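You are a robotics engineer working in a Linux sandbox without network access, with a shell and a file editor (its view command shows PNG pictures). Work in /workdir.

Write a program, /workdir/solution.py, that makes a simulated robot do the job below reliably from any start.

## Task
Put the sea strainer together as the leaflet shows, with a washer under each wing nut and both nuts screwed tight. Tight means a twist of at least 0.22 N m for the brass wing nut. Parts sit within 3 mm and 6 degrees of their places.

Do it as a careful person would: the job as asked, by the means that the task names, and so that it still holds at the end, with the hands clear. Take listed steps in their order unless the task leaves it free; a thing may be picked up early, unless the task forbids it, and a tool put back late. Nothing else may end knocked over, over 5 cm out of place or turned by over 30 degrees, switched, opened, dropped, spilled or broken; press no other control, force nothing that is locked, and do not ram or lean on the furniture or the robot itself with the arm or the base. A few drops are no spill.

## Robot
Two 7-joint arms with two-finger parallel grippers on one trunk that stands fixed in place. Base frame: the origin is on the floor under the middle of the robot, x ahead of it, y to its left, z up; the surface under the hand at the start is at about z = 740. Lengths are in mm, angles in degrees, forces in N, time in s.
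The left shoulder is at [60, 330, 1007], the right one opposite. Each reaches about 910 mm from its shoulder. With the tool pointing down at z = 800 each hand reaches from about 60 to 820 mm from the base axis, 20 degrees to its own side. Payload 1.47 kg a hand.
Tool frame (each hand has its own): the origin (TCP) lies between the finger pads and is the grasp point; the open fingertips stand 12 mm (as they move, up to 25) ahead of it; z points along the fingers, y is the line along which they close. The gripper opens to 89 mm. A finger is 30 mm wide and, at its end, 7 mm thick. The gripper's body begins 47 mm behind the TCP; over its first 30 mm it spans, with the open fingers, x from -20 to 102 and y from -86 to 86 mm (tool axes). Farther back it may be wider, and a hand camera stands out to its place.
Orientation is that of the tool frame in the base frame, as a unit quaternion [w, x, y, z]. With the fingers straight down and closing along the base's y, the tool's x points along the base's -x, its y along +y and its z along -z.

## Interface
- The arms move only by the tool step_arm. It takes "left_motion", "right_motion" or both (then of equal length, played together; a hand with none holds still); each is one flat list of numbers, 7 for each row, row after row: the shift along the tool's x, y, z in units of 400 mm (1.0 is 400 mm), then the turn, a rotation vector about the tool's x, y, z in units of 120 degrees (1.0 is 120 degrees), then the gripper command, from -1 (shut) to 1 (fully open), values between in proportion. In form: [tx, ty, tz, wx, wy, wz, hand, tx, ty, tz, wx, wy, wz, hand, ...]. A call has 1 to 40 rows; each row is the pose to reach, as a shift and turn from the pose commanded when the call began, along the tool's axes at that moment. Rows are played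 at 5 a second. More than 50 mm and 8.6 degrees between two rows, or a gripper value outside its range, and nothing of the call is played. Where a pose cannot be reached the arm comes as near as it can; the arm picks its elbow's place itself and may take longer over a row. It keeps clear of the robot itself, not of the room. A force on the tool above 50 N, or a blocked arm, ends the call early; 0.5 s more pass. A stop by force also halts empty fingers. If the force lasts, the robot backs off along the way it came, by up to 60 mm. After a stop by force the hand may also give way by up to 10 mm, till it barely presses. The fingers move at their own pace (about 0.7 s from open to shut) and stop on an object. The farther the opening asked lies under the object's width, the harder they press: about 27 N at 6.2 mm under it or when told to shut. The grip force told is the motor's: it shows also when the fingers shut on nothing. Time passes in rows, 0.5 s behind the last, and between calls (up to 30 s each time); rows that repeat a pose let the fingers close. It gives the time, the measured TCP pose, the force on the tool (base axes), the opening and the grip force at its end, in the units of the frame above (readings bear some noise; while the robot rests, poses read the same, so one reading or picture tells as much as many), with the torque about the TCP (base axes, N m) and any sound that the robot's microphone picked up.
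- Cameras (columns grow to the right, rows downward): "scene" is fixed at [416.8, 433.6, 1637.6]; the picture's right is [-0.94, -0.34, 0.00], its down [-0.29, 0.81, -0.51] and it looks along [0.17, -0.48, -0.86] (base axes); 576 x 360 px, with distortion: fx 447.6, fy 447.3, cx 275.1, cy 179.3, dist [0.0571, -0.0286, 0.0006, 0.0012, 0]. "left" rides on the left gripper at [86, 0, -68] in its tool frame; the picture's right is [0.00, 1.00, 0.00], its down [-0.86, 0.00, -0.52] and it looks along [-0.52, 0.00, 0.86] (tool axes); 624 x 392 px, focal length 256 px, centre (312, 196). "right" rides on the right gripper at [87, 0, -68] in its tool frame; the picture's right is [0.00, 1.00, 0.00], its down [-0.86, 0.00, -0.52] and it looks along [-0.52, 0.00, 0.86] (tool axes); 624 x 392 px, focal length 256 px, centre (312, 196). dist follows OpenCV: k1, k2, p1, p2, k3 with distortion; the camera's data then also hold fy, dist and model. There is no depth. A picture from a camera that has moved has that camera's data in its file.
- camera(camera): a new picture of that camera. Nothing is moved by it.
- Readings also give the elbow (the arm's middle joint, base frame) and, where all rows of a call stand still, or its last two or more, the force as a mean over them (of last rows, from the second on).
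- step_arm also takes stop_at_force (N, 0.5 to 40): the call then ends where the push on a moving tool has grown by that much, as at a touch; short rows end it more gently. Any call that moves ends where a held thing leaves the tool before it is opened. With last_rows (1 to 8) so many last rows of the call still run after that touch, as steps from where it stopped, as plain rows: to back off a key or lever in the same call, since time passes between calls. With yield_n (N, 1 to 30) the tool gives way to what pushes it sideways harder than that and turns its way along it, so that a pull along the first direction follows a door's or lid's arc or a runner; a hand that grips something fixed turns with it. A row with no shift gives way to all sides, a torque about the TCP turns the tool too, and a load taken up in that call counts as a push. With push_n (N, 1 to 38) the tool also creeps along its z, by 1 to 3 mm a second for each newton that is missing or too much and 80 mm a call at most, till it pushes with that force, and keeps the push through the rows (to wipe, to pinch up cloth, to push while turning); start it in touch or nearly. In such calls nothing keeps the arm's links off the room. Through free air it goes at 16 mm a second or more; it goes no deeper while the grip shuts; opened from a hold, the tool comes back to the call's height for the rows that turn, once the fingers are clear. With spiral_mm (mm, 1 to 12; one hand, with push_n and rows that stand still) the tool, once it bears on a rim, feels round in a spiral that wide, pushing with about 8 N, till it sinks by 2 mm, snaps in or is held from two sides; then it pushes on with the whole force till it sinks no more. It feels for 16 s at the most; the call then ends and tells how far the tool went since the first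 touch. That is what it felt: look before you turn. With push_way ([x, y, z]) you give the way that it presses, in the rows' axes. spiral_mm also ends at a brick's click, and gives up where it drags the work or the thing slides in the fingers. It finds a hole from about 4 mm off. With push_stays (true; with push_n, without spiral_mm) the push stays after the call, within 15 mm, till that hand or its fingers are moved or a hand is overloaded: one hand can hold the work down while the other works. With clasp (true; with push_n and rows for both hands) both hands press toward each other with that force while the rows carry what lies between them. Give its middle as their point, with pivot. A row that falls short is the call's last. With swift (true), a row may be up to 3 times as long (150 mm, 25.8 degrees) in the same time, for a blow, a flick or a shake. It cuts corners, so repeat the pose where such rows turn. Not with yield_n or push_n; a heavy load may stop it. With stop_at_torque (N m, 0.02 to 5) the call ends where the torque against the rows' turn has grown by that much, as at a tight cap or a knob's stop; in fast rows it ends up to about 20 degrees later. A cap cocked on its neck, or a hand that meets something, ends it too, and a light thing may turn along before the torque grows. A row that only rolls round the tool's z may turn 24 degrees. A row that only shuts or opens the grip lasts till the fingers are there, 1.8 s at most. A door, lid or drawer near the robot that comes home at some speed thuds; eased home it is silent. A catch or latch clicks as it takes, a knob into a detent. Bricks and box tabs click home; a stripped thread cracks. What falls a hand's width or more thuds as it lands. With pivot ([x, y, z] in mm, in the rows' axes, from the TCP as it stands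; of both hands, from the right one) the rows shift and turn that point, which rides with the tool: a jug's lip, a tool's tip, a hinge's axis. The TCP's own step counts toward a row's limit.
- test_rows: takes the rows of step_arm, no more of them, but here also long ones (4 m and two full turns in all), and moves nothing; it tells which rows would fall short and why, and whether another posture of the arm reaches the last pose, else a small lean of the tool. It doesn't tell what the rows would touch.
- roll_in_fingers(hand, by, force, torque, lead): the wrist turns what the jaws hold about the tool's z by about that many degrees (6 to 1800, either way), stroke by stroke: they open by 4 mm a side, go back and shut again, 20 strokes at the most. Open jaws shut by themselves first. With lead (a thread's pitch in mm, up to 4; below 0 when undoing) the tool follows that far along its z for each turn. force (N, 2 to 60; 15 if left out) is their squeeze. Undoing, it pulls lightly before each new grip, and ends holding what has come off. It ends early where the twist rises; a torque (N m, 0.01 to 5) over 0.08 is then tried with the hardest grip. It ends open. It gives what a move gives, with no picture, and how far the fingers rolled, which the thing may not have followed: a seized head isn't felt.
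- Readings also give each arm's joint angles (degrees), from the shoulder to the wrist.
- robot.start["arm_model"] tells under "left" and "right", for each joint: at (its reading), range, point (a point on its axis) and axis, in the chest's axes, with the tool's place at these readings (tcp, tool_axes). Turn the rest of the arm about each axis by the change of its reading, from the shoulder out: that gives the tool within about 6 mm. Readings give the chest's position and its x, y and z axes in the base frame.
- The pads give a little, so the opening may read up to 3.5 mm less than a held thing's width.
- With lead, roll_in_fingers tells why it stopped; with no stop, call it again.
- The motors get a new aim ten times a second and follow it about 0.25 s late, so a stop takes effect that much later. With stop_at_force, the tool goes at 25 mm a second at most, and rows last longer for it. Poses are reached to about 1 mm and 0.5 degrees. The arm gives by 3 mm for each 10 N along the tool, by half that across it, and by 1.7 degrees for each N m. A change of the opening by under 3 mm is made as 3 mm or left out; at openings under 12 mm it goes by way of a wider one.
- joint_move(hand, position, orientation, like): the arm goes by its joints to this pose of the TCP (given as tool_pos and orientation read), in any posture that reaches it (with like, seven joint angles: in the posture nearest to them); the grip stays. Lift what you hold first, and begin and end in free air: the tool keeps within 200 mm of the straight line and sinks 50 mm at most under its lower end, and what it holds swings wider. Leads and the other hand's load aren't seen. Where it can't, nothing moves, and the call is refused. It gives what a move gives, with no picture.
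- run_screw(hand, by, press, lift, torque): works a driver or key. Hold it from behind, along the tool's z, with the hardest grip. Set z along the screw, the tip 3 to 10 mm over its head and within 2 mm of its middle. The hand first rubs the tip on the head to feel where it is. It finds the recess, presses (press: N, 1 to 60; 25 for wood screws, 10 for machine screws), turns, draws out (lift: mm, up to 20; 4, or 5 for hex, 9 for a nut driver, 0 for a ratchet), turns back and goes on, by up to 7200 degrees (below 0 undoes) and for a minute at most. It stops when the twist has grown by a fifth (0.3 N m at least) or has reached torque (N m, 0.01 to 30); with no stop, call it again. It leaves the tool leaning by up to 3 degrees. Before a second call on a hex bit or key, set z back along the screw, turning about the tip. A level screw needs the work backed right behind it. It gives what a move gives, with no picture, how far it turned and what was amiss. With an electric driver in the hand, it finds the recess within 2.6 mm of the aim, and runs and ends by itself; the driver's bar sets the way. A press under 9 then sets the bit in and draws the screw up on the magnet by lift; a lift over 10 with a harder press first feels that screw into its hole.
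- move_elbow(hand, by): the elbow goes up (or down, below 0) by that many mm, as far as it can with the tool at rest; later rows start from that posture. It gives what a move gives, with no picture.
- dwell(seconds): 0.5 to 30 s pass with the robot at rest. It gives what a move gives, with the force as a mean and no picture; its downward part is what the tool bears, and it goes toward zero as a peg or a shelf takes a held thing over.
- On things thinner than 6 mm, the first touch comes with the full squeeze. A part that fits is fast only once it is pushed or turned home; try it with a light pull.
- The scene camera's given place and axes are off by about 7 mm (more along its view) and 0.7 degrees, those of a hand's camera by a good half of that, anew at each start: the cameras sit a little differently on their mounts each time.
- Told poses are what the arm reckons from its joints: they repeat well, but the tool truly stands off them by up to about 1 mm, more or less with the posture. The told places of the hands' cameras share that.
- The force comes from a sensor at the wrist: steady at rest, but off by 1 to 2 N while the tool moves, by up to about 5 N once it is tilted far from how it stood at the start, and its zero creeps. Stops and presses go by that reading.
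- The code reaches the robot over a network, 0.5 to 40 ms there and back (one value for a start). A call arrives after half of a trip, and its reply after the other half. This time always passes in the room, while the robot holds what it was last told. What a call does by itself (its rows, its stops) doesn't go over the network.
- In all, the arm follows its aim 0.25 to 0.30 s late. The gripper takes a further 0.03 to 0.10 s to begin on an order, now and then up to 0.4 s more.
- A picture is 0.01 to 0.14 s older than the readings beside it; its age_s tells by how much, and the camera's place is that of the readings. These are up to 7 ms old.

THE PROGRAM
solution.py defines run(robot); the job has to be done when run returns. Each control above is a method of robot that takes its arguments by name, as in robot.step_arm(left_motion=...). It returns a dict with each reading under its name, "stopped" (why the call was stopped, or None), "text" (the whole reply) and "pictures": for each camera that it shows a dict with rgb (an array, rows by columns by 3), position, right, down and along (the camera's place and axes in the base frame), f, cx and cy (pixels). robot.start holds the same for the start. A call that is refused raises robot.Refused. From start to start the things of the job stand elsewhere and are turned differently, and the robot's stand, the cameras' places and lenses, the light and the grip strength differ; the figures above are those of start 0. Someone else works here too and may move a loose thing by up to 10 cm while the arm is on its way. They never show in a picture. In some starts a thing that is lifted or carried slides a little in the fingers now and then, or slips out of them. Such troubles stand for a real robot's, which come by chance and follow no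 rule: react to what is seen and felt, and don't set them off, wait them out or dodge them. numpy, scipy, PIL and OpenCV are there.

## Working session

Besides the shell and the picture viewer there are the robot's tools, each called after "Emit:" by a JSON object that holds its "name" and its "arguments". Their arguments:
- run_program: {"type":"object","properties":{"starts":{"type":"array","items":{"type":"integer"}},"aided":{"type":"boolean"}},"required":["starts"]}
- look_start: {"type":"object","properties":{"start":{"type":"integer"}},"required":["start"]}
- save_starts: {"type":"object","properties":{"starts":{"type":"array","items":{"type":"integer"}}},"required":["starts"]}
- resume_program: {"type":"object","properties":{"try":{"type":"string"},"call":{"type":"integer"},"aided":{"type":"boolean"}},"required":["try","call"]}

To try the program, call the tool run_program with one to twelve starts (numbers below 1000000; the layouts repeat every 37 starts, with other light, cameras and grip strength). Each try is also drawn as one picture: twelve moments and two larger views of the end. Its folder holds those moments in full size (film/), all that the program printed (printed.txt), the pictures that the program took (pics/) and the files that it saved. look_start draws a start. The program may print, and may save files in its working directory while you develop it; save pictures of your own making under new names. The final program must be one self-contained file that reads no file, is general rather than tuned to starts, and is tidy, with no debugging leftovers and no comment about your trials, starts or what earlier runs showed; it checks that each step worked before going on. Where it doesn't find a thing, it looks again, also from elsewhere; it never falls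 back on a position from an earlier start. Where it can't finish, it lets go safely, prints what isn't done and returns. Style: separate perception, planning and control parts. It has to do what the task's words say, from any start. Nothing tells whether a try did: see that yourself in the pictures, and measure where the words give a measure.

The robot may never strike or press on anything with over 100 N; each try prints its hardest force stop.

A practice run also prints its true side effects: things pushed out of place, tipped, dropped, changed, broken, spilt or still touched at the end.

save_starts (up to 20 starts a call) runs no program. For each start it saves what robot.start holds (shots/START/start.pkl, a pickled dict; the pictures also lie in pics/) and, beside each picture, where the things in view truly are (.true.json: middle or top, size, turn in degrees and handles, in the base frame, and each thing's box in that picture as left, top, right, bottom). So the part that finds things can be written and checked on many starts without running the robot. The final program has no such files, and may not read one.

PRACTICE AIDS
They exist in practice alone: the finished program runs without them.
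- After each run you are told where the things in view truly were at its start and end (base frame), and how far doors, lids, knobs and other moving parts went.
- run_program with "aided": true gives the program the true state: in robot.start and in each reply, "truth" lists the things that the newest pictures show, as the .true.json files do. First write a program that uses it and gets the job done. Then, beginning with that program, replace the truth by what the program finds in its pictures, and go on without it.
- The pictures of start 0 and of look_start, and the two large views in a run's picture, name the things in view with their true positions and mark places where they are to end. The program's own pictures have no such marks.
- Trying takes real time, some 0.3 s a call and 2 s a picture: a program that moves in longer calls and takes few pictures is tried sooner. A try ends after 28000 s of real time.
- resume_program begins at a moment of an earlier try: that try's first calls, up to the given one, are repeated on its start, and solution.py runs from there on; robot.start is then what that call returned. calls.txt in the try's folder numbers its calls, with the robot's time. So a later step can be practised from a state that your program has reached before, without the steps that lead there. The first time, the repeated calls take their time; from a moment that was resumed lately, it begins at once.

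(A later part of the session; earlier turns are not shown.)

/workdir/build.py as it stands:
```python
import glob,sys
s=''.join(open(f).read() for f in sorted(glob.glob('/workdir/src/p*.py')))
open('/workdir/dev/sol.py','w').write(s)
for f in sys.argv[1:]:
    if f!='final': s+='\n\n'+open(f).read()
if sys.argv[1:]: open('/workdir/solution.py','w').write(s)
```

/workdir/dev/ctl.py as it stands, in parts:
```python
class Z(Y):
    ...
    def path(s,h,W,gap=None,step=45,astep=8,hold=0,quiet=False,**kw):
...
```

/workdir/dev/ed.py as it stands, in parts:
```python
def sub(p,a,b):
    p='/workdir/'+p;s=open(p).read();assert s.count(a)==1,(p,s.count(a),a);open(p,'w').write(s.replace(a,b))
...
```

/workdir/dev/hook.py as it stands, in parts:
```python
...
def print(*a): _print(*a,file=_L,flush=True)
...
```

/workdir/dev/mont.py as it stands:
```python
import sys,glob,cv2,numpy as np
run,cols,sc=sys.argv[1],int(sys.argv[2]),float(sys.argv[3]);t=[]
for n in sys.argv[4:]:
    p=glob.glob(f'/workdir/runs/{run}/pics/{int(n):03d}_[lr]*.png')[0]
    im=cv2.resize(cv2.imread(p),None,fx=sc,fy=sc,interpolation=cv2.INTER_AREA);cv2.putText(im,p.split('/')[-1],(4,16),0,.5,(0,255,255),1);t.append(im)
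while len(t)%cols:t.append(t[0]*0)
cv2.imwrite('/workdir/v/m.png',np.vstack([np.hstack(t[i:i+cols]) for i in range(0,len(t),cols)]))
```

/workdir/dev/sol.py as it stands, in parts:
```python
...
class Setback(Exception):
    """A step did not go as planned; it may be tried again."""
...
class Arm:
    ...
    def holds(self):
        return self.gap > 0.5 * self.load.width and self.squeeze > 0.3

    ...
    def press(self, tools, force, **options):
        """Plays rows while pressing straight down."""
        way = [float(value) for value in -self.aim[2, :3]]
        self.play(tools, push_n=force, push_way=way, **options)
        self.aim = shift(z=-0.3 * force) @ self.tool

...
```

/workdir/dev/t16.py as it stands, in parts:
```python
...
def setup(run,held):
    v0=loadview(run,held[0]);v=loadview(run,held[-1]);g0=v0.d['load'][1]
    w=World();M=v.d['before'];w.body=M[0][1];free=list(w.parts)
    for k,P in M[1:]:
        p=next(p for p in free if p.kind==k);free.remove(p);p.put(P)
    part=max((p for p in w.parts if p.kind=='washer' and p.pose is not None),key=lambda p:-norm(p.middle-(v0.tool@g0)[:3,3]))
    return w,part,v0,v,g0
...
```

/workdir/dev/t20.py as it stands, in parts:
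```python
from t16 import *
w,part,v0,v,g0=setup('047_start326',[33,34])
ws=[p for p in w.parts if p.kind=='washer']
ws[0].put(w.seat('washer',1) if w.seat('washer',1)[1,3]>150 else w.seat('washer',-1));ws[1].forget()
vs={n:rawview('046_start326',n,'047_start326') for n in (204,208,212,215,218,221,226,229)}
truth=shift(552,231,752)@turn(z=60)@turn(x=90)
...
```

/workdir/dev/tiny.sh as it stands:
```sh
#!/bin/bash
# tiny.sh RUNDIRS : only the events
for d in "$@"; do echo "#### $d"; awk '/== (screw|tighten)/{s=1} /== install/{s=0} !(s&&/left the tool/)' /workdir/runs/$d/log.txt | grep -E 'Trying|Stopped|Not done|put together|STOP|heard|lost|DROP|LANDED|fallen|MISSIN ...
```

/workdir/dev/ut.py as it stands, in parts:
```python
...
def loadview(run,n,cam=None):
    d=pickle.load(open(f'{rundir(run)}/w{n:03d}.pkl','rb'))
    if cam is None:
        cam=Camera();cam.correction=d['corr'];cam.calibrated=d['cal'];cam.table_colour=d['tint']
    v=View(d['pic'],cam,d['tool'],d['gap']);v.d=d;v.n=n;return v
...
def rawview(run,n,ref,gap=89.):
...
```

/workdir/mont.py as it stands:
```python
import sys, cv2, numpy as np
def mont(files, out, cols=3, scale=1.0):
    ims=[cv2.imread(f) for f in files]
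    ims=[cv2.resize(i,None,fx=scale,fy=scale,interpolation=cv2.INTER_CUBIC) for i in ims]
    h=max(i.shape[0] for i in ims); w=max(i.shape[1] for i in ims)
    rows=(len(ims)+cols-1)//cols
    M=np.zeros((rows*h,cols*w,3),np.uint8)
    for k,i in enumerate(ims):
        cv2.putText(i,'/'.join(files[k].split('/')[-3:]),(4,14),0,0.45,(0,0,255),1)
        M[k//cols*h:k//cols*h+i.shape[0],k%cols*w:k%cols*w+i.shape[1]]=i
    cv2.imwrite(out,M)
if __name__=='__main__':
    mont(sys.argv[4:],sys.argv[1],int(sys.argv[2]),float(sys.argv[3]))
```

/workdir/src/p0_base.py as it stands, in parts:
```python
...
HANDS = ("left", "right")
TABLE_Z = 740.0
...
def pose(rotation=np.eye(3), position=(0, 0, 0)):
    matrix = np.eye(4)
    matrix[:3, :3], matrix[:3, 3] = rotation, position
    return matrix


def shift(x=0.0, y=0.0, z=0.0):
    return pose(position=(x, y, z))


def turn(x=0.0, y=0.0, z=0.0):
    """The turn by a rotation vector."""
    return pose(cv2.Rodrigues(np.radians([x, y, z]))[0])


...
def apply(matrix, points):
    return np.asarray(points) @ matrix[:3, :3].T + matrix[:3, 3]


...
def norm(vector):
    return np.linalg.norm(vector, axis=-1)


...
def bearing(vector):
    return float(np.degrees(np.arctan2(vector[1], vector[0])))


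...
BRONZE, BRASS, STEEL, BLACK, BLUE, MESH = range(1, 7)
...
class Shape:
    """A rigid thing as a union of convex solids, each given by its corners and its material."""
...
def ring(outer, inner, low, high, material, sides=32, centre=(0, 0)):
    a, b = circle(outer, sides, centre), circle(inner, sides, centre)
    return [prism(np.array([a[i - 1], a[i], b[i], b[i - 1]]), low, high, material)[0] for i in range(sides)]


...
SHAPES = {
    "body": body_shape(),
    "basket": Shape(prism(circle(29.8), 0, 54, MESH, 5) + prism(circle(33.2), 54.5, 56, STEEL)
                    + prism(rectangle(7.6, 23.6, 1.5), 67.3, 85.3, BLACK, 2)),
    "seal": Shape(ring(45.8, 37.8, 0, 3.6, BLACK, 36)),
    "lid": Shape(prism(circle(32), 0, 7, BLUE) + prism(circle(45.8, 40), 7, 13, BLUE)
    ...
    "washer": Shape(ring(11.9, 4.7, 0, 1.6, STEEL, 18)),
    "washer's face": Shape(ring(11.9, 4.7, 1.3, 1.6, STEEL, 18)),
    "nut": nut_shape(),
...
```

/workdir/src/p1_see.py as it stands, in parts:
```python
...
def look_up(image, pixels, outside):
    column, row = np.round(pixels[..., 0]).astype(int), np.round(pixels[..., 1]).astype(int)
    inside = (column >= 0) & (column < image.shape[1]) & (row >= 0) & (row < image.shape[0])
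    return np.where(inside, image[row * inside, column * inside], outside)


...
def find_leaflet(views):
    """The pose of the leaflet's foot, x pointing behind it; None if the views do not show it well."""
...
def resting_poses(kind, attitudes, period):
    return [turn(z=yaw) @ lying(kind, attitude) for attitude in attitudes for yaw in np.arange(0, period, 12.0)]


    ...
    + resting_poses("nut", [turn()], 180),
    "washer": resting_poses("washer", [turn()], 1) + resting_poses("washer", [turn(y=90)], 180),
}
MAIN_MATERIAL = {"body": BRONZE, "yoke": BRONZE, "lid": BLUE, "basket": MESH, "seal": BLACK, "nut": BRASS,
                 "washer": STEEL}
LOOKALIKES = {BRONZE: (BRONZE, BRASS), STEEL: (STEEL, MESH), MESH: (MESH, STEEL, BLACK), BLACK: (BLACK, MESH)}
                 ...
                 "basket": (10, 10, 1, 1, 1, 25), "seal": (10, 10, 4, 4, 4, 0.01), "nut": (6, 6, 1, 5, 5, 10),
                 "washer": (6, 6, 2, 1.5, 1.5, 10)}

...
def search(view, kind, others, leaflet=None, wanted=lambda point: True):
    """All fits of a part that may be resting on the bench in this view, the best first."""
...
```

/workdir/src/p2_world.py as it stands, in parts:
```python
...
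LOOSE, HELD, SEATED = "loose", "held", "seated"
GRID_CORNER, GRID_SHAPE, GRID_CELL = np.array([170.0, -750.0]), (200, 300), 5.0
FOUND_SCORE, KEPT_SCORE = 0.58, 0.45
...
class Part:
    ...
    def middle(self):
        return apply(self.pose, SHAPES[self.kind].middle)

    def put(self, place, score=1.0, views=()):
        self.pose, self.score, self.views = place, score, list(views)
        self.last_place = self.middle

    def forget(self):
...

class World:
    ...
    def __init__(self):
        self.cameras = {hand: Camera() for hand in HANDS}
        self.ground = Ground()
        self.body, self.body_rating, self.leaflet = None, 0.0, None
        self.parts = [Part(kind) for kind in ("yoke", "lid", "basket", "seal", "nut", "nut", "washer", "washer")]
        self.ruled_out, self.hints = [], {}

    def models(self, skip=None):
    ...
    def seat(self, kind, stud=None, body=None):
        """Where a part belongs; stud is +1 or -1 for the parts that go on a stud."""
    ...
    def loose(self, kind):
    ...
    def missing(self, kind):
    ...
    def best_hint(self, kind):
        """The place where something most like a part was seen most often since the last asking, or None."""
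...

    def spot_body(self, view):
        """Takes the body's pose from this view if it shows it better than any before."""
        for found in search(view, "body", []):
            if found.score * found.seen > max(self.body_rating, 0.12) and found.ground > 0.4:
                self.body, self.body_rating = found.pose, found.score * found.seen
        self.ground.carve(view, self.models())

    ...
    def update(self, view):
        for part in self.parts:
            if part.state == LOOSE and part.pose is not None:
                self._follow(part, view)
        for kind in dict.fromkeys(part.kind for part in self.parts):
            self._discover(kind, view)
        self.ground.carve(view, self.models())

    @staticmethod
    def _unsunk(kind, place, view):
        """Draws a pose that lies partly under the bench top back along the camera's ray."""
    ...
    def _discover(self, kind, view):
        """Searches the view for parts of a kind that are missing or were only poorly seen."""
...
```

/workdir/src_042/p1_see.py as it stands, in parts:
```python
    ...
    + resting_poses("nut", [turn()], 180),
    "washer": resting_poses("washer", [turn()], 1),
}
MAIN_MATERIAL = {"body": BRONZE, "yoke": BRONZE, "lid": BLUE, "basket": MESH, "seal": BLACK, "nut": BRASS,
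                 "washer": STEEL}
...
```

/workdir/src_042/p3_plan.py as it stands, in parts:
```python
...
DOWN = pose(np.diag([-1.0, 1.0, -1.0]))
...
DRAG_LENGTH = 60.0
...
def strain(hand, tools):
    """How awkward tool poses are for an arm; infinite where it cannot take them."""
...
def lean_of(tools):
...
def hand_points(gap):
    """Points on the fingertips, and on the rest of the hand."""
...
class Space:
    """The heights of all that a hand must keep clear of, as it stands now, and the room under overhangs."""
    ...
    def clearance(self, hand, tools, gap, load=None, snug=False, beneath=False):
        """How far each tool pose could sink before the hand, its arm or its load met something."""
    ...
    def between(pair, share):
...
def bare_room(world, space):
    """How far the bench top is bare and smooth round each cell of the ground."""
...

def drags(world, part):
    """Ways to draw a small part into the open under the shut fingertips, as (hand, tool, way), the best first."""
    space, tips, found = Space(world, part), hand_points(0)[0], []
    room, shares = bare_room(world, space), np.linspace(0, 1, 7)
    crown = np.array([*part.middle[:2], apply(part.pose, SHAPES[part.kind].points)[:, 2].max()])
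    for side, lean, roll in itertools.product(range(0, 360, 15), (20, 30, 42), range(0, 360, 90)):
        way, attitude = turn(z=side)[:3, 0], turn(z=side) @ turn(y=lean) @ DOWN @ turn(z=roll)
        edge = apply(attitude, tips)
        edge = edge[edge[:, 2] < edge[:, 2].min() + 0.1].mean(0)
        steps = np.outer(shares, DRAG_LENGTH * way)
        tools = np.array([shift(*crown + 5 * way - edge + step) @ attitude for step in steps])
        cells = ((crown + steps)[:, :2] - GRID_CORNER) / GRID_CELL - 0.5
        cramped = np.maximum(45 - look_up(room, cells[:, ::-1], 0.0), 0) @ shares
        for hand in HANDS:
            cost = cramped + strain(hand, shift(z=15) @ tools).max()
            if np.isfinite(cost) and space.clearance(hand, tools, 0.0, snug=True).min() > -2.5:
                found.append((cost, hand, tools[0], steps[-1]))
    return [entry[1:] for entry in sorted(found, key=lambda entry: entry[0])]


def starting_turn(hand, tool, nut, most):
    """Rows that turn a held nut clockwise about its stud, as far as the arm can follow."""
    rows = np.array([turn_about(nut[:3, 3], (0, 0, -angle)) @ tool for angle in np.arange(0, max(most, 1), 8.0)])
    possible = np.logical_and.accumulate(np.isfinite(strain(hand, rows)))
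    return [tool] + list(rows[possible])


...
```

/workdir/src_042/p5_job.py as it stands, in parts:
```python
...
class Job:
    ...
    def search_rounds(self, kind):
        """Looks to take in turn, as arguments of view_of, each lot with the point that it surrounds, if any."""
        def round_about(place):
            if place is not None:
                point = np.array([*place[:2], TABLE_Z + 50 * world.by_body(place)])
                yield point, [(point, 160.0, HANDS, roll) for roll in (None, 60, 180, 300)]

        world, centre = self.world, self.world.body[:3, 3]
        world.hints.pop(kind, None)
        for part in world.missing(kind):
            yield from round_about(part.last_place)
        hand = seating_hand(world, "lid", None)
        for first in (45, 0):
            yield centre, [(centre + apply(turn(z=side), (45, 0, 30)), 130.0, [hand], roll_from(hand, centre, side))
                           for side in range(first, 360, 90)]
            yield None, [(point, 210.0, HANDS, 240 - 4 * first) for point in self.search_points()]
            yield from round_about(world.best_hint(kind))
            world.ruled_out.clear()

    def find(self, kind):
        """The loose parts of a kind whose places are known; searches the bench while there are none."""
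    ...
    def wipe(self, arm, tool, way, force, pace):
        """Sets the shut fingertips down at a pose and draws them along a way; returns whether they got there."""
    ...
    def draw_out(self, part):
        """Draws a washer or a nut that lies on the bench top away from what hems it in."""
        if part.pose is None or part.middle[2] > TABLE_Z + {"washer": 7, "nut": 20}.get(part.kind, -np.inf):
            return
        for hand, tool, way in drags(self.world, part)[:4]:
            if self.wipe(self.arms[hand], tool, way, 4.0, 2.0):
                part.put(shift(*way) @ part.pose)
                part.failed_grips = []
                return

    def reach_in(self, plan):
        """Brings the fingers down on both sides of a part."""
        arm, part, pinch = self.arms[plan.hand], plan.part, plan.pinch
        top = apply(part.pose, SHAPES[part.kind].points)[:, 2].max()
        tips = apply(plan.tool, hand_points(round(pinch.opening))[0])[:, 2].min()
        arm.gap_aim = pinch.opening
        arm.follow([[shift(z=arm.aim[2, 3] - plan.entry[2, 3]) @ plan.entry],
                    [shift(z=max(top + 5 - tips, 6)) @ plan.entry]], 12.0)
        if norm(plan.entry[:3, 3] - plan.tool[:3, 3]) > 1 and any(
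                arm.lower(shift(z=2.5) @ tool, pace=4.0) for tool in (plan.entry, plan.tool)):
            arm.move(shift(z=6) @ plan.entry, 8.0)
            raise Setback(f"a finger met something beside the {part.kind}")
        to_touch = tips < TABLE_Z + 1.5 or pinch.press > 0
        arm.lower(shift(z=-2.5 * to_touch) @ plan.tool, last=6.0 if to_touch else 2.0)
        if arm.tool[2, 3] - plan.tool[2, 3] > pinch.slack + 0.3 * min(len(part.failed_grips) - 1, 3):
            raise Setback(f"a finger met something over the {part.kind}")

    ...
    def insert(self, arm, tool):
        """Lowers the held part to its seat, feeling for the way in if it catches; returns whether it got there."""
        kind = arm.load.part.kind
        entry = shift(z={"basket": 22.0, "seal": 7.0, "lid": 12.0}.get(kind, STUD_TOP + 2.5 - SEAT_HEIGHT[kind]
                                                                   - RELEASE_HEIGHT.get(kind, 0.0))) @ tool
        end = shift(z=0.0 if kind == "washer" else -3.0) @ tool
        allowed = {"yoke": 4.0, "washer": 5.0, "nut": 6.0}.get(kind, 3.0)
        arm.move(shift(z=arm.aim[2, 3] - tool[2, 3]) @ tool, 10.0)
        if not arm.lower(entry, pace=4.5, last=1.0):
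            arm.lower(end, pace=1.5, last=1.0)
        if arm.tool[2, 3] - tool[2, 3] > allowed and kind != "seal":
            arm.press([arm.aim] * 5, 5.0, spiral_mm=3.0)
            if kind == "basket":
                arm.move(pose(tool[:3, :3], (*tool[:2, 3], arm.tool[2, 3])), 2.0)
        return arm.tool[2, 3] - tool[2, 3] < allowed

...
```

```bash
cd /workdir && python - <<'E'
import sys; sys.path.insert(0,'dev')
from ed import *
sub('src/p1_see.py','''    "washer": resting_poses("washer", [turn()], 1) + resting_poses("washer", [turn(y=90)], 180),
''','''    "washer": resting_poses("washer", [turn()], 1),
    "washer on edge": resting_poses("washer", [turn(y=90)], 180),
''')
sub('src/p1_see.py','''                 "washer": STEEL}''','''                 "washer": STEEL, "washer on edge": STEEL}''')
sub('src/p1_see.py','''"washer": (6, 6, 2, 1.5, 1.5, 10)}''','''"washer": (6, 6, 2, 1.5, 1.5, 0.01), "washer on edge": (6, 6, 1, 1.5, 1.5, 10)}''')
sub('src/p0_base.py','''    "washer's face": Shape''','''    "washer on edge": Shape(ring(11.9, 4.7, 0, 1.6, STEEL, 18)),
    "washer's face": Shape''')
sub('src/p2_world.py','''        self.ruled_out, self.hints = [], {}
''','''        self.ruled_out, self.hints, self.on_edge = [], {}, []
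''')
sub('src/p2_world.py','''    def spot_body(self, view):''','''    def washer_on_edge(self):
        """The pose at which two views or more showed a washer on its edge since the last asking, or None."""
        fits, self.on_edge = self.on_edge, []
        groups = [[other for other in fits if norm(other.pose[:3, 3] - found.pose[:3, 3]) < 8] for found in fits]
        group = max(groups, default=[], key=lambda group: sum(found.score ** 2 for found in group))
        return max(group, key=merit).pose if len(group) > 1 else None

    def spot_body(self, view):''')
sub('src/p2_world.py','''            self._discover(kind, view)
        self.ground''','''            self._discover(kind, view)
        if any(part.last_place is not None for part in self.missing("washer")):
            fits = search(view, "washer on edge", self.models(), self.leaflet)
            self.on_edge += [found for found in fits if found.score > KEPT_SCORE and found.ground > 0.5]
        self.ground''')
between('src/p3_plan.py','def drags(world, part):','def starting_turn','''def wipes(world, space, point, lead, sides):
    """Ways to draw the shut fingertips from some way past a point into the open: (hand, tool, way), the best first."""
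    tips, found = hand_points(0)[0], []
    room, shares = bare_room(world, space), np.linspace(0, 1, 7)
    for side, lean, roll in itertools.product(sides, (20, 30, 42), range(0, 360, 90)):
        way, attitude = turn(z=side)[:3, 0], turn(z=side) @ turn(y=lean) @ DOWN @ turn(z=roll)
        edge = apply(attitude, tips)
        edge = edge[edge[:, 2] < edge[:, 2].min() + 0.1].mean(0)
        steps = np.outer(shares, DRAG_LENGTH * way)
        tools = np.array([shift(*point + lead * way - edge + step) @ attitude for step in steps])
        cells = ((point + steps)[:, :2] - GRID_CORNER) / GRID_CELL - 0.5
        cramped = np.maximum(45 - look_up(room, cells[:, ::-1], 0.0), 0) @ shares
        for hand in HANDS:
            cost = cramped + strain(hand, shift(z=15) @ tools).max()
            if np.isfinite(cost) and space.clearance(hand, tools, 0.0, snug=True).min() > -2.5:
                found.append((cost, hand, tools[0], steps[-1]))
    return [entry[1:] for entry in sorted(found, key=lambda entry: entry[0])[:4]]


def drags(world, part):
    """Wipes that draw a small part along under the fingertips."""
    crown = np.array([*part.middle[:2], apply(part.pose, SHAPES[part.kind].points)[:, 2].max()])
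    return wipes(world, Space(world, part), crown, 5.0, range(0, 360, 15))


def topplings(world, washer):
    """Wipes that push a washer at this pose off its edge and onto a face."""
    sides = bearing(washer[:3, 2]) + np.array([0, 25, -25, 180, 205, 155])
    return wipes(world, Space(world), np.array([*washer[:2, 3], TABLE_Z + 6]), -35.0, sides)


''')
sub('src/p5_job.py','in drags(self.world, part)[:4]:','in drags(self.world, part):')
sub('src/p5_job.py','''            yield from round_about(world.best_hint(kind))
''','''            yield from round_about(world.best_hint(kind))
            if kind == "washer" and not world.loose(kind):
                yield from round_about(self.topple_washer())
''')
sub('src/p5_job.py','''    def reach_in(self, plan):''','''    def topple_washer(self):
        """Lays a washer flat that was seen to stand on its edge; returns about where it lies then, or None."""
        washer = self.world.washer_on_edge()
        for hand, tool, way in [] if washer is None else topplings(self.world, washer):
            if self.wipe(self.arms[hand], tool, way, 2.0, 2.0):
                return washer[:3, 3] + way / 2
        return None

    def reach_in(self, plan):''')
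sub('src/p5_job.py','''            arm.press([arm.aim] * 5, 5.0, spiral_mm=3.0)
''','''            arm.press([arm.aim] * 5, 5.0, spiral_mm=3.0)
            if not arm.holds():
                raise Setback(f"the {kind} slipped out of the fingers")
''')
E
python build.py && cat > dev/t22.py <<'E'
from t16 import *
w,part,v0,v,g0=setup('047_start326',[33,34])
w.leaflet=find_leaflet([loadview('047_start326',i) for i in range(10)])
ws=[p for p in w.parts if p.kind=='washer']
ws[0].put(w.seat('washer',-1));ws[0].state=SEATED;ws[1].put(w.seat('washer',1));ws[1].forget()
ns=sorted(int(p.split('/')[-1][:3]) for p in glob.glob('/workdir/runs/046_start326/pics/*_[lr]*.png'))
t0=time.time()
for n in [n for n in ns if n>172]:
    vv=rawview('046_start326',n,'047_start326');k=len(w.on_edge);w.update(vv)
    if len(w.on_edge)>k: print(n,[('%.2f'%f.score,f.pose[:3,3],round(bearing(f.pose[:3,2]))) for f in w.on_edge[k:]])
print(time.time()-t0,[p.pose is not None for p in ws])
P=w.washer_on_edge();print(P)
for h,t,way in topplings(w,P): print(h,t[:3,3],lean_of(t),way)
E
cd dev && python t22.py
```

```text
215 [('0.85', array([553.7, 230.8, 752.1]), 151)]
221 [('0.55', array([551.3, 228.7, 751.9]), 141)]
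226 [('0.76', array([552.4, 229.9, 752. ]), 155)]
266 [('0.50', array([553.6, 234.8, 751.9]), 153)]
269 [('0.62', array([551.4, 228.6, 751.9]), 131)]
308 [('0.80', array([551.7, 228.7, 752.1]), 150)]
315 [('0.82', array([556.2, 234.8, 752.2]), 149)]
342 [('0.81', array([ 928.5, -364.2,  752.1]), 17)]
354 [('0.53', array([551.9, 232.2, 752.1]), 135)]
363 [('0.75', array([555.2, 233.6, 751.9]), 151), ('0.74', array([555.2, 233.7, 751.9]), 151)]
19.690984964370728 [True, False]
[[  0.   -0.5  -0.9 553.7]
 [ -0.   -0.9   0.5 230.8]
 [ -1.    0.   -0.  752.1]
 [  0.    0.    0.    1. ]]
right [582.4 228.6 770.8] 29.999999999999993 [-59.8   4.6   0. ]
right [577.4 229.  768.9] 42.0 [-59.8   4.6   0. ]
```

```bash
cd /workdir && sed -n 140,176p runs/046_start326/calls.txt | tr '\n' ';'; ls runs/046_start326/pics | grep png | sed -n 30,50p | tr '\n' ' '; python dev/mont.py 046_start326 3 0.8 162 165 174 177 181 184
```

```text
140 192.9 s test_rows;141 196.2 s step_arm;142 196.3 s camera;143 197.1 s step_arm;144 198.5 s step_arm;145 200.1 s step_arm;146 217.2 s step_arm;147 218.4 s step_arm;148 220.4 s step_arm;149 220.5 s test_rows;150 223.1 s step_arm;151 223.2 s test_rows;152 223.9 s step_arm;153 223.9 s camera;154 224.5 s test_rows;155 225.5 s step_arm;156 225.5 s camera;157 227.9 s step_arm;158 229.8 s step_arm;159 231.0 s step_arm;160 232.4 s step_arm;161 232.4 s camera;162 232.5 s test_rows;163 236.4 s step_arm;164 236.5 s camera;165 237.5 s step_arm;166 237.5 s camera;167 238.4 s step_arm;168 239.8 s step_arm;169 241.2 s step_arm;170 245.1 s step_arm;171 246.3 s step_arm;172 247.2 s step_arm;173 248.6 s step_arm;174 248.6 s camera;175 248.7 s test_rows;176 249.7 s step_arm;136_right.png 139_right.png 147_right.png 154_left.png 157_left.png 163_left.png 166_left.png 178_left.png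 181_left.png 187_left.png 190_left.png 192_left.png 201_left.png 204_left.png 208_left.png 212_left.png 215_left.png 218_left.png 221_left.png 226_left.png 229_left.png Traceback (most recent call last):
  File "/workdir/dev/mont.py", line 4, in <module>
    p=glob.glob(f'/workdir/runs/{run}/pics/{int(n):03d}_[lr]*.png')[0]
      ~~~~~~~~~~~~~~~~~~~~~~~~~~~~~~~~~~~~~~~~~~~~~~~~~~~~~~~~~~~~~^^^
IndexError: list index out of range
```

```bash
cd /workdir/dev && python mkres.py 047_start326 31 'w=job.world;ws=[p for p in w.parts if p.kind=="washer"]
ws[0].put(w.seat("washer",1));ws[0].state,ws[0].stud=SEATED,1
ws[1].put(w.seat("washer",1));ws[1].forget()
job.install("washer",-1)' && echo ok
```

```text
ok
```

Emit:
{"name": "resume_program", "arguments": {"try": "046_start326", "call": 174, "aided": true}}

```text
start 326: the program ran to its end; ended at 448 s after 149 calls; force stops 0; side effects: none; picture: runs/054_start326/film.png
truly, at the start (base frame, mm): strainer basket middle [453.0, 113.0, 783.0], turned -161.0 degrees; lid seal middle [515.0, 418.0, 742.0], turned -59.0 degrees; clear lid middle [705.0, 155.0, 758.0], turned 177.0 degrees; lid yoke middle [701.0, -129.0, 750.0], turned -112.0 degrees; steel washer middle [585.0, -42.0, 749.0], turned -90.0 degrees; steel washer middle [585.0, -98.0, 749.0], turned -90.0 degrees; brass wing nut middle [449.0, -78.0, 749.0], turned -56.0 degrees; brass wing nut middle [512.0, -169.0, 749.0], turned -110.0 degrees
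truly, at the end (base frame, mm): lid seal middle [570.0, 110.0, 822.0], turned -90.0 degrees; clear lid middle [570.0, 110.0, 835.0], turned 164.0 degrees; lid yoke middle [570.0, 111.0, 835.0], turned -91.0 degrees; steel washer middle [570.0, 178.0, 840.0], turned 22.0 degrees; steel washer middle [570.0, 42.0, 840.0], turned -71.0 degrees; brass wing nut middle [449.0, -78.0, 749.0], turned -56.0 degrees; brass wing nut middle [512.0, -169.0, 749.0], turned -110.0 degrees
```

```bash
cd /workdir && cut -c1-200 runs/054_start326/log.txt
```

```text
[0]   lost washer v-1 [570.4 179.  839.9]
[0] == install ('washer', -1) clock 249.4 real 19 cpu 0
[15]   fallen washer [0, 1, 2, 3] NONE
[28]   fallen washer [0, 1, 2, 3, 4, 5, 6, 7] NONE
[92]   fallen washer [23, 24, 25, 26] NONE
[97]   pressed [517.5 235.3 762.4] [ 0.9 -0.6  0.8]
[98]   wipe True right [576.9 228.7 768.9] hd-96 ln42 [-59.7   6.3   0. ]
[102]   untwist right [-122.3   70.7  141.9  131.7  -38.   109.2   30. ] -> [-21.4 -43.1  -0.9 136.   -0.4  87.1 -20.1]
[109]   hover True 105.0 left [507.3 251.7 767.2] hd90 ln54 w22 c105
[112]   hover True 52.0 left [507.5 252.2 768.8] hd90 ln54 w22 c99
[113] take v29 left [507.5 252.2 767.9] hd90 ln54 seats w22 e0 c99 sc0.96 [507.6 241.3 740.9] tl0 | err[-0.4  1.3 -0.1] tl180
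[116]   pressed [507.8 252.2 766.9] [-2.3  1.   8.5]
[117]   pressed [508.3 252.6 767.1] [-0.4 -0.5  7.3]
[117]   closed 22.5 26.1 z 767.1 F [-0.4 -0.5  7.3]
[118]     STOP stopped in row 3 (left hand): the held thing left the tool; the commanded pose is now the measured one
Trying again: the washer slipped out of the fingers.
[118]   lost washer v29 [507.8 240.9 748.9]
[126]   hover True 105.0 left [498.5 233.1 767.1] hd-120 ln53 w22 c106
[129]   hover True 52.0 left [498.3 232.9 768.2] hd-120 ln53 w22 c101
[130] take v32 left [498.3 232.9 768.1] hd-120 ln53 seats w22 e0 c100 sc0.97 [503.6 242.1 741. ] tl1 | err[ 0.6  2.1 -0. ] tl180
[133]   pressed [498.2 233.  766.7] [-1.1  1.1  6.2]
[134]   pressed [498.8 232.4 767. ] [-0.3  0.7  8.2]
[134]   closed 22.5 28.3 z 767.0 F [-0.3  0.7  8.2]
[136]   held v33 0.99/0.9 slid [-0.5 -0.5  0.2] [0.  0.3 0.6] [502.7 242.7 756.2] tl1 | err[-0.3  1.7 -0.8] tl180
[140]   held v34 0.99/0.9 slid [-1.3  0.6  0.2] [-0.  -0.8  0.1] [568.9  44.5 866.7] tl1 | err[ 0.9  0.5 -1.3] tl180
[143]   insert True [571.4  53.4 874.3] hd91 ln54 off [-0.  -0.1 -0.1] F [0.2 0.2 0.7] gap 22.5
[143]   let_go [571.4  53.3 874.2] hd90 ln55 gap 22.5 F [0.2 0.2 0.7]
[147]   on_seat v35 0.98/0.9 [ 0.4  0.3 -1.9] [570.7  43.  837.9] tl0 | err[ 0.7  1.  -2.1] tl180
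Not done: the nut is not in its place; the nut is not in its place; a wing nut is not tight; a wing nut is not tight.
[149] == end clock 448.5 real 124 cpu 14
[149] == end rss 257
```

```bash
cd /workdir && python build.py dev/hook.py && cp -r src src_055
```

```text
(no output)
```

Emit:
{"name": "run_program", "arguments": {"starts": [208,209,210,211,212,213,214,215], "aided": true}}

```text
start 208: the program ran to its end; ended at 781 s after 562 calls; force stops 0; side effects: none; picture: runs/055_start208/film.png
truly, at the start (base frame, mm): strainer basket middle [599.0, 204.0, 783.0], turned -83.0 degrees; lid seal middle [711.0, 294.0, 747.0], turned -103.0 degrees; clear lid middle [753.0, 112.0, 758.0], turned -82.0 degrees; lid yoke middle [744.0, -162.0, 751.0], turned -85.0 degrees; steel washer middle [635.0, -92.0, 749.0], turned -90.0 degrees; steel washer middle [635.0, -148.0, 749.0], turned -90.0 degrees; brass wing nut middle [443.0, 38.0, 749.0], turned 161.0 degrees; brass wing nut middle [394.0, -37.0, 749.0], turned -24.0 degrees
truly, at the end (base frame, mm): lid seal middle [620.0, 60.0, 822.0], turned -119.0 degrees; clear lid middle [620.0, 60.0, 835.0], turned -97.0 degrees; lid yoke middle [620.0, 61.0, 835.0], turned -90.0 degrees; steel washer middle [620.0, 128.0, 840.0], turned 1.0 degrees; steel washer middle [619.0, -9.0, 840.0], turned -1.0 degrees; brass wing nut middle [620.0, 128.0, 852.0], turned 176.0 degrees; brass wing nut middle [620.0, -8.0, 852.0], turned -29.0 degrees

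start 209: the program ran to its end; ended at 733 s after 553 calls; force stops 0; side effects: none; picture: runs/055_start209/film.png
truly, at the start (base frame, mm): strainer basket middle [564.0, 148.0, 783.0], turned -3.0 degrees; lid seal middle [683.0, 184.0, 750.0], turned -91.0 degrees; clear lid middle [698.0, 48.0, 758.0], turned -92.0 degrees; lid yoke middle [785.0, -311.0, 744.0], turned -86.0 degrees; steel washer middle [635.0, -242.0, 749.0], turned -90.0 degrees; steel washer middle [636.0, -296.0, 749.0], turned -89.0 degrees; brass wing nut middle [494.0, -244.0, 749.0], turned 33.0 degrees; brass wing nut middle [565.0, -340.0, 749.0], turned -46.0 degrees
truly, at the end (base frame, mm): lid seal middle [620.0, -90.0, 822.0], turned -125.0 degrees; clear lid middle [620.0, -90.0, 835.0], turned -76.0 degrees; lid yoke middle [620.0, -90.0, 835.0], turned -90.0 degrees; steel washer middle [621.0, -158.0, 840.0], turned 4.0 degrees; steel washer middle [621.0, -22.0, 840.0], turned -3.0 degrees; brass wing nut middle [620.0, -22.0, 852.0], turned -133.0 degrees; brass wing nut middle [620.0, -158.0, 852.0], turned 31.0 degrees

start 210: the program ran to its end; ended at 732 s after 555 calls; force stops 0; side effects: none; picture: runs/055_start210/film.png
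truly, at the start (base frame, mm): strainer basket middle [680.0, 226.0, 783.0], turned -133.0 degrees; lid seal middle [757.0, 371.0, 747.0], turned -70.0 degrees; clear lid middle [463.0, 155.0, 758.0], turned -96.0 degrees; lid yoke middle [730.0, -56.0, 749.0], turned -82.0 degrees; steel washer middle [627.0, -42.0, 749.0], turned -93.0 degrees; steel washer middle [638.0, -98.0, 749.0], turned -87.0 degrees; brass wing nut middle [525.0, -14.0, 749.0], turned -74.0 degrees; brass wing nut middle [546.0, -131.0, 749.0], turned 19.0 degrees
truly, at the end (base frame, mm): lid seal middle [621.0, 110.0, 822.0], turned -85.0 degrees; clear lid middle [621.0, 109.0, 835.0], turned -98.0 degrees; lid yoke middle [620.0, 109.0, 835.0], turned -90.0 degrees; steel washer middle [621.0, 177.0, 840.0], turned -4.0 degrees; steel washer middle [620.0, 42.0, 840.0], turned 3.0 degrees; brass wing nut middle [620.0, 42.0, 852.0], turned 153.0 degrees; brass wing nut middle [620.0, 178.0, 852.0], turned 167.0 degrees

start 211: the program ran to its end; ended at 773 s after 557 calls; force stops 0; side effects: none; picture: runs/055_start211/film.png
truly, at the start (base frame, mm): strainer basket middle [413.0, 145.0, 783.0], turned 37.0 degrees; lid seal middle [717.0, 257.0, 742.0], turned -56.0 degrees; clear lid middle [664.0, 107.0, 758.0], turned -19.0 degrees; lid yoke middle [699.0, -139.0, 748.0], turned -66.0 degrees; steel washer middle [585.0, -142.0, 749.0], turned -90.0 degrees; steel washer middle [585.0, -198.0, 749.0], turned -90.0 degrees; brass wing nut middle [519.0, -267.0, 749.0], turned 42.0 degrees; brass wing nut middle [386.0, -229.0, 749.0], turned 16.0 degrees
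truly, at the end (base frame, mm): lid seal middle [570.0, 11.0, 822.0], turned -89.0 degrees; clear lid middle [571.0, 10.0, 835.0], turned -32.0 degrees; lid yoke middle [571.0, 10.0, 835.0], turned -90.0 degrees; steel washer middle [570.0, -59.0, 840.0], turned -157.0 degrees; steel washer middle [571.0, 77.0, 840.0], turned -1.0 degrees; brass wing nut middle [570.0, 78.0, 852.0], turned -84.0 degrees; brass wing nut middle [570.0, -58.0, 852.0], turned -140.0 degrees

start 212: the program ran to its end; ended at 780 s after 572 calls; force stops 0; side effects: none; picture: runs/055_start212/film.png
truly, at the start (base frame, mm): strainer basket middle [418.0, 217.0, 783.0], turned -151.0 degrees; lid seal middle [572.0, 172.0, 747.0], turned -91.0 degrees; clear lid middle [732.0, 10.0, 758.0], turned -33.0 degrees; lid yoke middle [726.0, -278.0, 746.0], turned -111.0 degrees; steel washer middle [585.0, -242.0, 749.0], turned -90.0 degrees; steel washer middle [585.0, -298.0, 749.0], turned -90.0 degrees; brass wing nut middle [411.0, 26.0, 749.0], turned -70.0 degrees; brass wing nut middle [565.0, 23.0, 749.0], turned -9.0 degrees
truly, at the end (base frame, mm): lid seal middle [570.0, -91.0, 822.0], turned 118.0 degrees; clear lid middle [571.0, -90.0, 835.0], turned -50.0 degrees; lid yoke middle [570.0, -90.0, 835.0], turned -91.0 degrees; steel washer middle [571.0, -158.0, 840.0], turned 2.0 degrees; steel washer middle [570.0, -22.0, 840.0], turned -3.0 degrees; brass wing nut middle [570.0, -22.0, 852.0], turned -7.0 degrees; brass wing nut middle [570.0, -158.0, 852.0], turned -4.0 degrees

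start 213: the program ran to its end; ended at 833 s after 613 calls; force stops 0; side effects: none; picture: runs/055_start213/film.png
truly, at the start (base frame, mm): strainer basket middle [695.0, -10.0, 783.0], turned -56.0 degrees; lid seal middle [529.0, 254.0, 744.0], turned -92.0 degrees; clear lid middle [665.0, 114.0, 758.0], turned -161.0 degrees; lid yoke middle [692.0, -178.0, 751.0], turned -85.0 degrees; steel washer middle [585.0, -142.0, 749.0], turned -90.0 degrees; steel washer middle [585.0, -198.0, 749.0], turned -90.0 degrees; brass wing nut middle [481.0, -149.0, 749.0], turned -159.0 degrees; brass wing nut middle [513.0, -288.0, 749.0], turned 56.0 degrees
truly, at the end (base frame, mm): lid seal middle [570.0, 9.0, 822.0], turned -108.0 degrees; clear lid middle [570.0, 9.0, 835.0], turned -180.0 degrees; lid yoke middle [571.0, 9.0, 835.0], turned -90.0 degrees; steel washer middle [571.0, -58.0, 840.0], turned -2.0 degrees; steel washer middle [570.0, 77.0, 840.0], turned 1.0 degrees; brass wing nut middle [570.0, -58.0, 852.0], turned 11.0 degrees; brass wing nut middle [570.0, 78.0, 852.0], turned -108.0 degrees

start 214: the program ran to its end; ended at 799 s after 577 calls; force stops 0; side effects: none; picture: runs/055_start214/film.png
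truly, at the start (base frame, mm): strainer basket middle [495.0, 49.0, 783.0], turned 178.0 degrees; lid seal middle [784.0, 262.0, 742.0], turned -108.0 degrees; clear lid middle [487.0, 217.0, 758.0], turned -118.0 degrees; lid yoke middle [715.0, -245.0, 752.0], turned -91.0 degrees; steel washer middle [629.0, -195.0, 749.0], turned -88.0 degrees; steel washer middle [640.0, -248.0, 749.0], turned -91.0 degrees; brass wing nut middle [485.0, -40.0, 749.0], turned 33.0 degrees; brass wing nut middle [439.0, -198.0, 749.0], turned 59.0 degrees
truly, at the end (base frame, mm): lid seal middle [620.0, -40.0, 822.0], turned -139.0 degrees; clear lid middle [621.0, -40.0, 835.0], turned -42.0 degrees; lid yoke middle [620.0, -40.0, 835.0], turned -90.0 degrees; steel washer middle [621.0, 27.0, 840.0], turned -1.0 degrees; steel washer middle [621.0, -108.0, 840.0], turned -1.0 degrees; brass wing nut middle [620.0, -108.0, 852.0], turned 29.0 degrees; brass wing nut middle [620.0, 28.0, 852.0], turned -94.0 degrees

start 215: the program ran to its end; ended at 743 s after 555 calls; force stops 0; side effects: none; picture: runs/055_start215/film.png
truly, at the start (base frame, mm): strainer basket middle [453.0, 113.0, 783.0], turned -161.0 degrees; lid seal middle [516.0, 418.0, 742.0], turned -59.0 degrees; clear lid middle [705.0, 155.0, 758.0], turned 177.0 degrees; lid yoke middle [701.0, -130.0, 750.0], turned -112.0 degrees; steel washer middle [585.0, -42.0, 749.0], turned -90.0 degrees; steel washer middle [585.0, -98.0, 749.0], turned -90.0 degrees; brass wing nut middle [449.0, -78.0, 749.0], turned -56.0 degrees; brass wing nut middle [512.0, -170.0, 749.0], turned -110.0 degrees
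truly, at the end (base frame, mm): lid seal middle [570.0, 109.0, 822.0], turned -92.0 degrees; clear lid middle [569.0, 110.0, 835.0], turned 164.0 degrees; lid yoke middle [569.0, 110.0, 835.0], turned -90.0 degrees; steel washer middle [569.0, 42.0, 840.0], turned -157.0 degrees; steel washer middle [569.0, 178.0, 840.0], turned -1.0 degrees; brass wing nut middle [570.0, 178.0, 852.0], turned -30.0 degrees; brass wing nut middle [570.0, 42.0, 852.0], turned 53.0 degrees
```

```bash
cd /workdir && cat > dev/spir.py <<'E'
import glob,re,sys,collections
C=collections.Counter()
for f in sorted(x for a in sys.argv[1:] for x in glob.glob(f'/workdir/runs/{a}*/log.txt')):
    kind=None;L=open(f).read().split('\n')
    for i,l in enumerate(L):
        m=re.search(r"== install \('(\w+)",l)
        if m: kind=m.group(1)
        if ' insert ' in l:
            C[kind]+=1
            if 'pressed' in L[i-1] or 'False' in l:
                C[kind+' spiral']+=1
                h=[x for x in L[:i] if ' held ' in x][-1]
                if kind=='washer': print(f.split('/')[-2],re.sub(' +',' ',h.split('|')[-1]),'|',re.sub(' +',' ',l)[:110])
print(sorted(C.items()))
E
python dev/spir.py 055; dev/tiny.sh $(cd runs; ls -d 055*)
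```

```text
055_start208  err[ 0.6 -1.6 -1.6] tl0 | [174] insert True [619.1 -8.4 868.3] hd-90 ln1 off [ 0.2 -2.2 -6.1] F [1. 3.5 3.7] gap 24.1
055_start212  err[ 0.5 -0.9 -0.6] tl2 | [147] insert True [570.4 -23.2 867.7] hd-92 ln3 off [-0.5 -1.2 -3.3] F [-2.8 1.4 8.2] gap 24.1
055_start214  err[0.1 0.2 0. ] tl2 | [150] insert True [620.8 26.1 868.1] hd-91 ln3 off [-1.1 -0.2 -4.3] F [2.8 5.7 3.5] gap 23.9
[('basket', 8), ('lid', 8), ('nut', 16), ('nut spiral', 4), ('seal', 8), ('washer', 16), ('washer spiral', 3), ('yoke', 8)]
#### 055_start208
[33] <basket> [57] <seal> [82] <lid> [103] <yoke> [127] <washer> [152] <washer> [178] <nut> [291] <nut> The strainer is put together and both nuts are tight.
[562] == end clock 781.4
[562] == end rss 239
#### 055_start209
[30] <basket> [51] <seal> [80] <lid> [101] <yoke> [113] STOP stopped in row 4 (right hand): the held thing left the tool
Trying again: the yoke slipped out of the fingers.
[113] lost yoke v27 [ 785.1 -311.5 758.5]
[138] <washer> [162] <washer> [185] <nut> [194] lost nut v48 [ 482.8 -236.7 748.4]
[201] STOP stopped in row 5 (right hand): the held thing left the tool
Trying again: the nut slipped out of the fingers.
[201] lost nut v49 [ 574.1 -351.8 770.6]
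[314] <nut> The strainer is put together and both nuts are tight.
[553] == end clock 733.0
[553] == end rss 237
#### 055_start210
[33] <basket> [57] <seal> Trying again: the fingers did not close on the seal.
[81] STOP stopped in row 7 (left hand): the held thing left the tool
Trying again: the seal slipped out of the fingers.
[81] lost seal v19 [686.1 241.8 820.1]
[109] <lid> [130] <yoke> [153] <washer> [177] <washer> [201] <nut> [323] <nut> [337] STOP stopped in row 13 (left hand): the held thing left the tool
Trying again: the nut slipped out of the fingers.
[337] lost nut v70 [ 452.4 -127.2 803. ]
The strainer is put together and both nuts are tight.
[555] == end clock 732.4
[555] == end rss 256
#### 055_start211
[30] <basket> [43] STOP stopped in row 6 (right hand): the held thing left the tool
Trying again: the basket slipped out of the fingers.
[43] lost basket v12 [498. 72.7 863.5]
[68] <seal> [96] <lid> [117] <yoke> [140] <washer> [161] <washer> [184] <nut> [297] <nut> [484] wind_up FAILED
Trying again: a wing nut is not tight yet.
The strainer is put together and both nuts are tight.
[557] == end clock 773.2
[557] == end rss 247
#### 055_start212
[31] <basket> [52] <seal> [79] <lid> [100] <yoke> [111] lost yoke v28 [ 734.6 -254.6 744.2]
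[129] <washer> [151] <washer> [172] <nut> [287] <nut> The strainer is put together and both nuts are tight.
[572] == end clock 780.2
[572] == end rss 247
#### 055_start213
[31] <basket> [55] <seal> Trying again: a finger met something over the seal.
[90] <lid> [111] <yoke> [135] <washer> [156] <washer> [179] <nut> [298] <nut> [333] STOP stopped in row 6 (right hand): the held thing left the tool
Trying again: the nut slipped out of the fingers.
[333] lost nut v69 [474.4 -68.2 814.5]
The strainer is put together and both nuts are tight.
[613] == end clock 833.2
[613] == end rss 222
#### 055_start214
[32] <basket> [53] <seal> [82] <lid> [88] lost lid v22 [486.4 217.2 758.1]
[106] <yoke> [131] <washer> [154] <washer> [177] <nut> [285] <nut> The strainer is put together and both nuts are tight.
[577] == end clock 799.2
[577] == end rss 236
#### 055_start215
[31] <basket> [54] <seal> Trying again: a finger met something over the seal.
[66] lost seal v17 [515.2 417.5 742. ]
[89] <lid> [111] <yoke> [134] <washer> [160] <washer> [183] <nut> [295] <nut> The strainer is put together and both nuts are tight.
[555] == end clock 743.2
[555] == end rss 255
```

```bash
cd /workdir && python build.py final && cp solution.py final_056.py && awk 'length>120{print FILENAME": "FNR": "length}' solution.py; python -m pyflakes solution.py 2>&1 | head; python -c "
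import ast,re;s=open('solution.py').read();t=ast.parse(s)
names=[n.name for n in ast.walk(t) if isinstance(n,(ast.FunctionDef,ast.ClassDef))]+[x.id for n in t.body if isinstance(n,ast.Assign) for tg in n.targets for x in ast.walk(tg) if isinstance(x,ast.Name)]
print([n for n in names if len(re.findall(r'\b'+n+r'\b',s))<2])"; grep -n "open(\|truth\|print(" solution.py; sed -n 1,40p solution.py; diff final_043.py solution.py | wc -l
```

```text
python3.13: No module named pyflakes
['run']
2150:        print(f"Trying again: {setback}.")
2414:            print(f"Stopped: {trouble}.")
2416:    print("Not done: " + "; ".join(undone) + "." if undone else "The strainer is put together and both nuts are tight.")
"""Assemble the sea strainer: basket, seal, lid, yoke, two washers and two wing nuts.

Perception fits models of the parts to the pictures, planning picks a hand, a grip and a free way,
control plays the moves, and the job runs the leaflet's steps and checks each of them.
Lengths are in mm, angles in degrees; a pose is a 4 x 4 matrix in the base frame.
"""
import functools
import itertools
from collections import namedtuple
from dataclasses import dataclass, replace

import cv2
import numpy as np
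from scipy.spatial.transform import Rotation

# ======================================================================================
# Geometry
# ======================================================================================

HANDS = ("left", "right")
TABLE_Z = 740.0
UP = np.array([0.0, 0.0, 1.0])


def pose(rotation=np.eye(3), position=(0, 0, 0)):
    matrix = np.eye(4)
    matrix[:3, :3], matrix[:3, 3] = rotation, position
    return matrix


def shift(x=0.0, y=0.0, z=0.0):
    return pose(position=(x, y, z))


def turn(x=0.0, y=0.0, z=0.0):
    """The turn by a rotation vector."""
    return pose(cv2.Rodrigues(np.radians([x, y, z]))[0])


def turn_about(point, vector):
89
```

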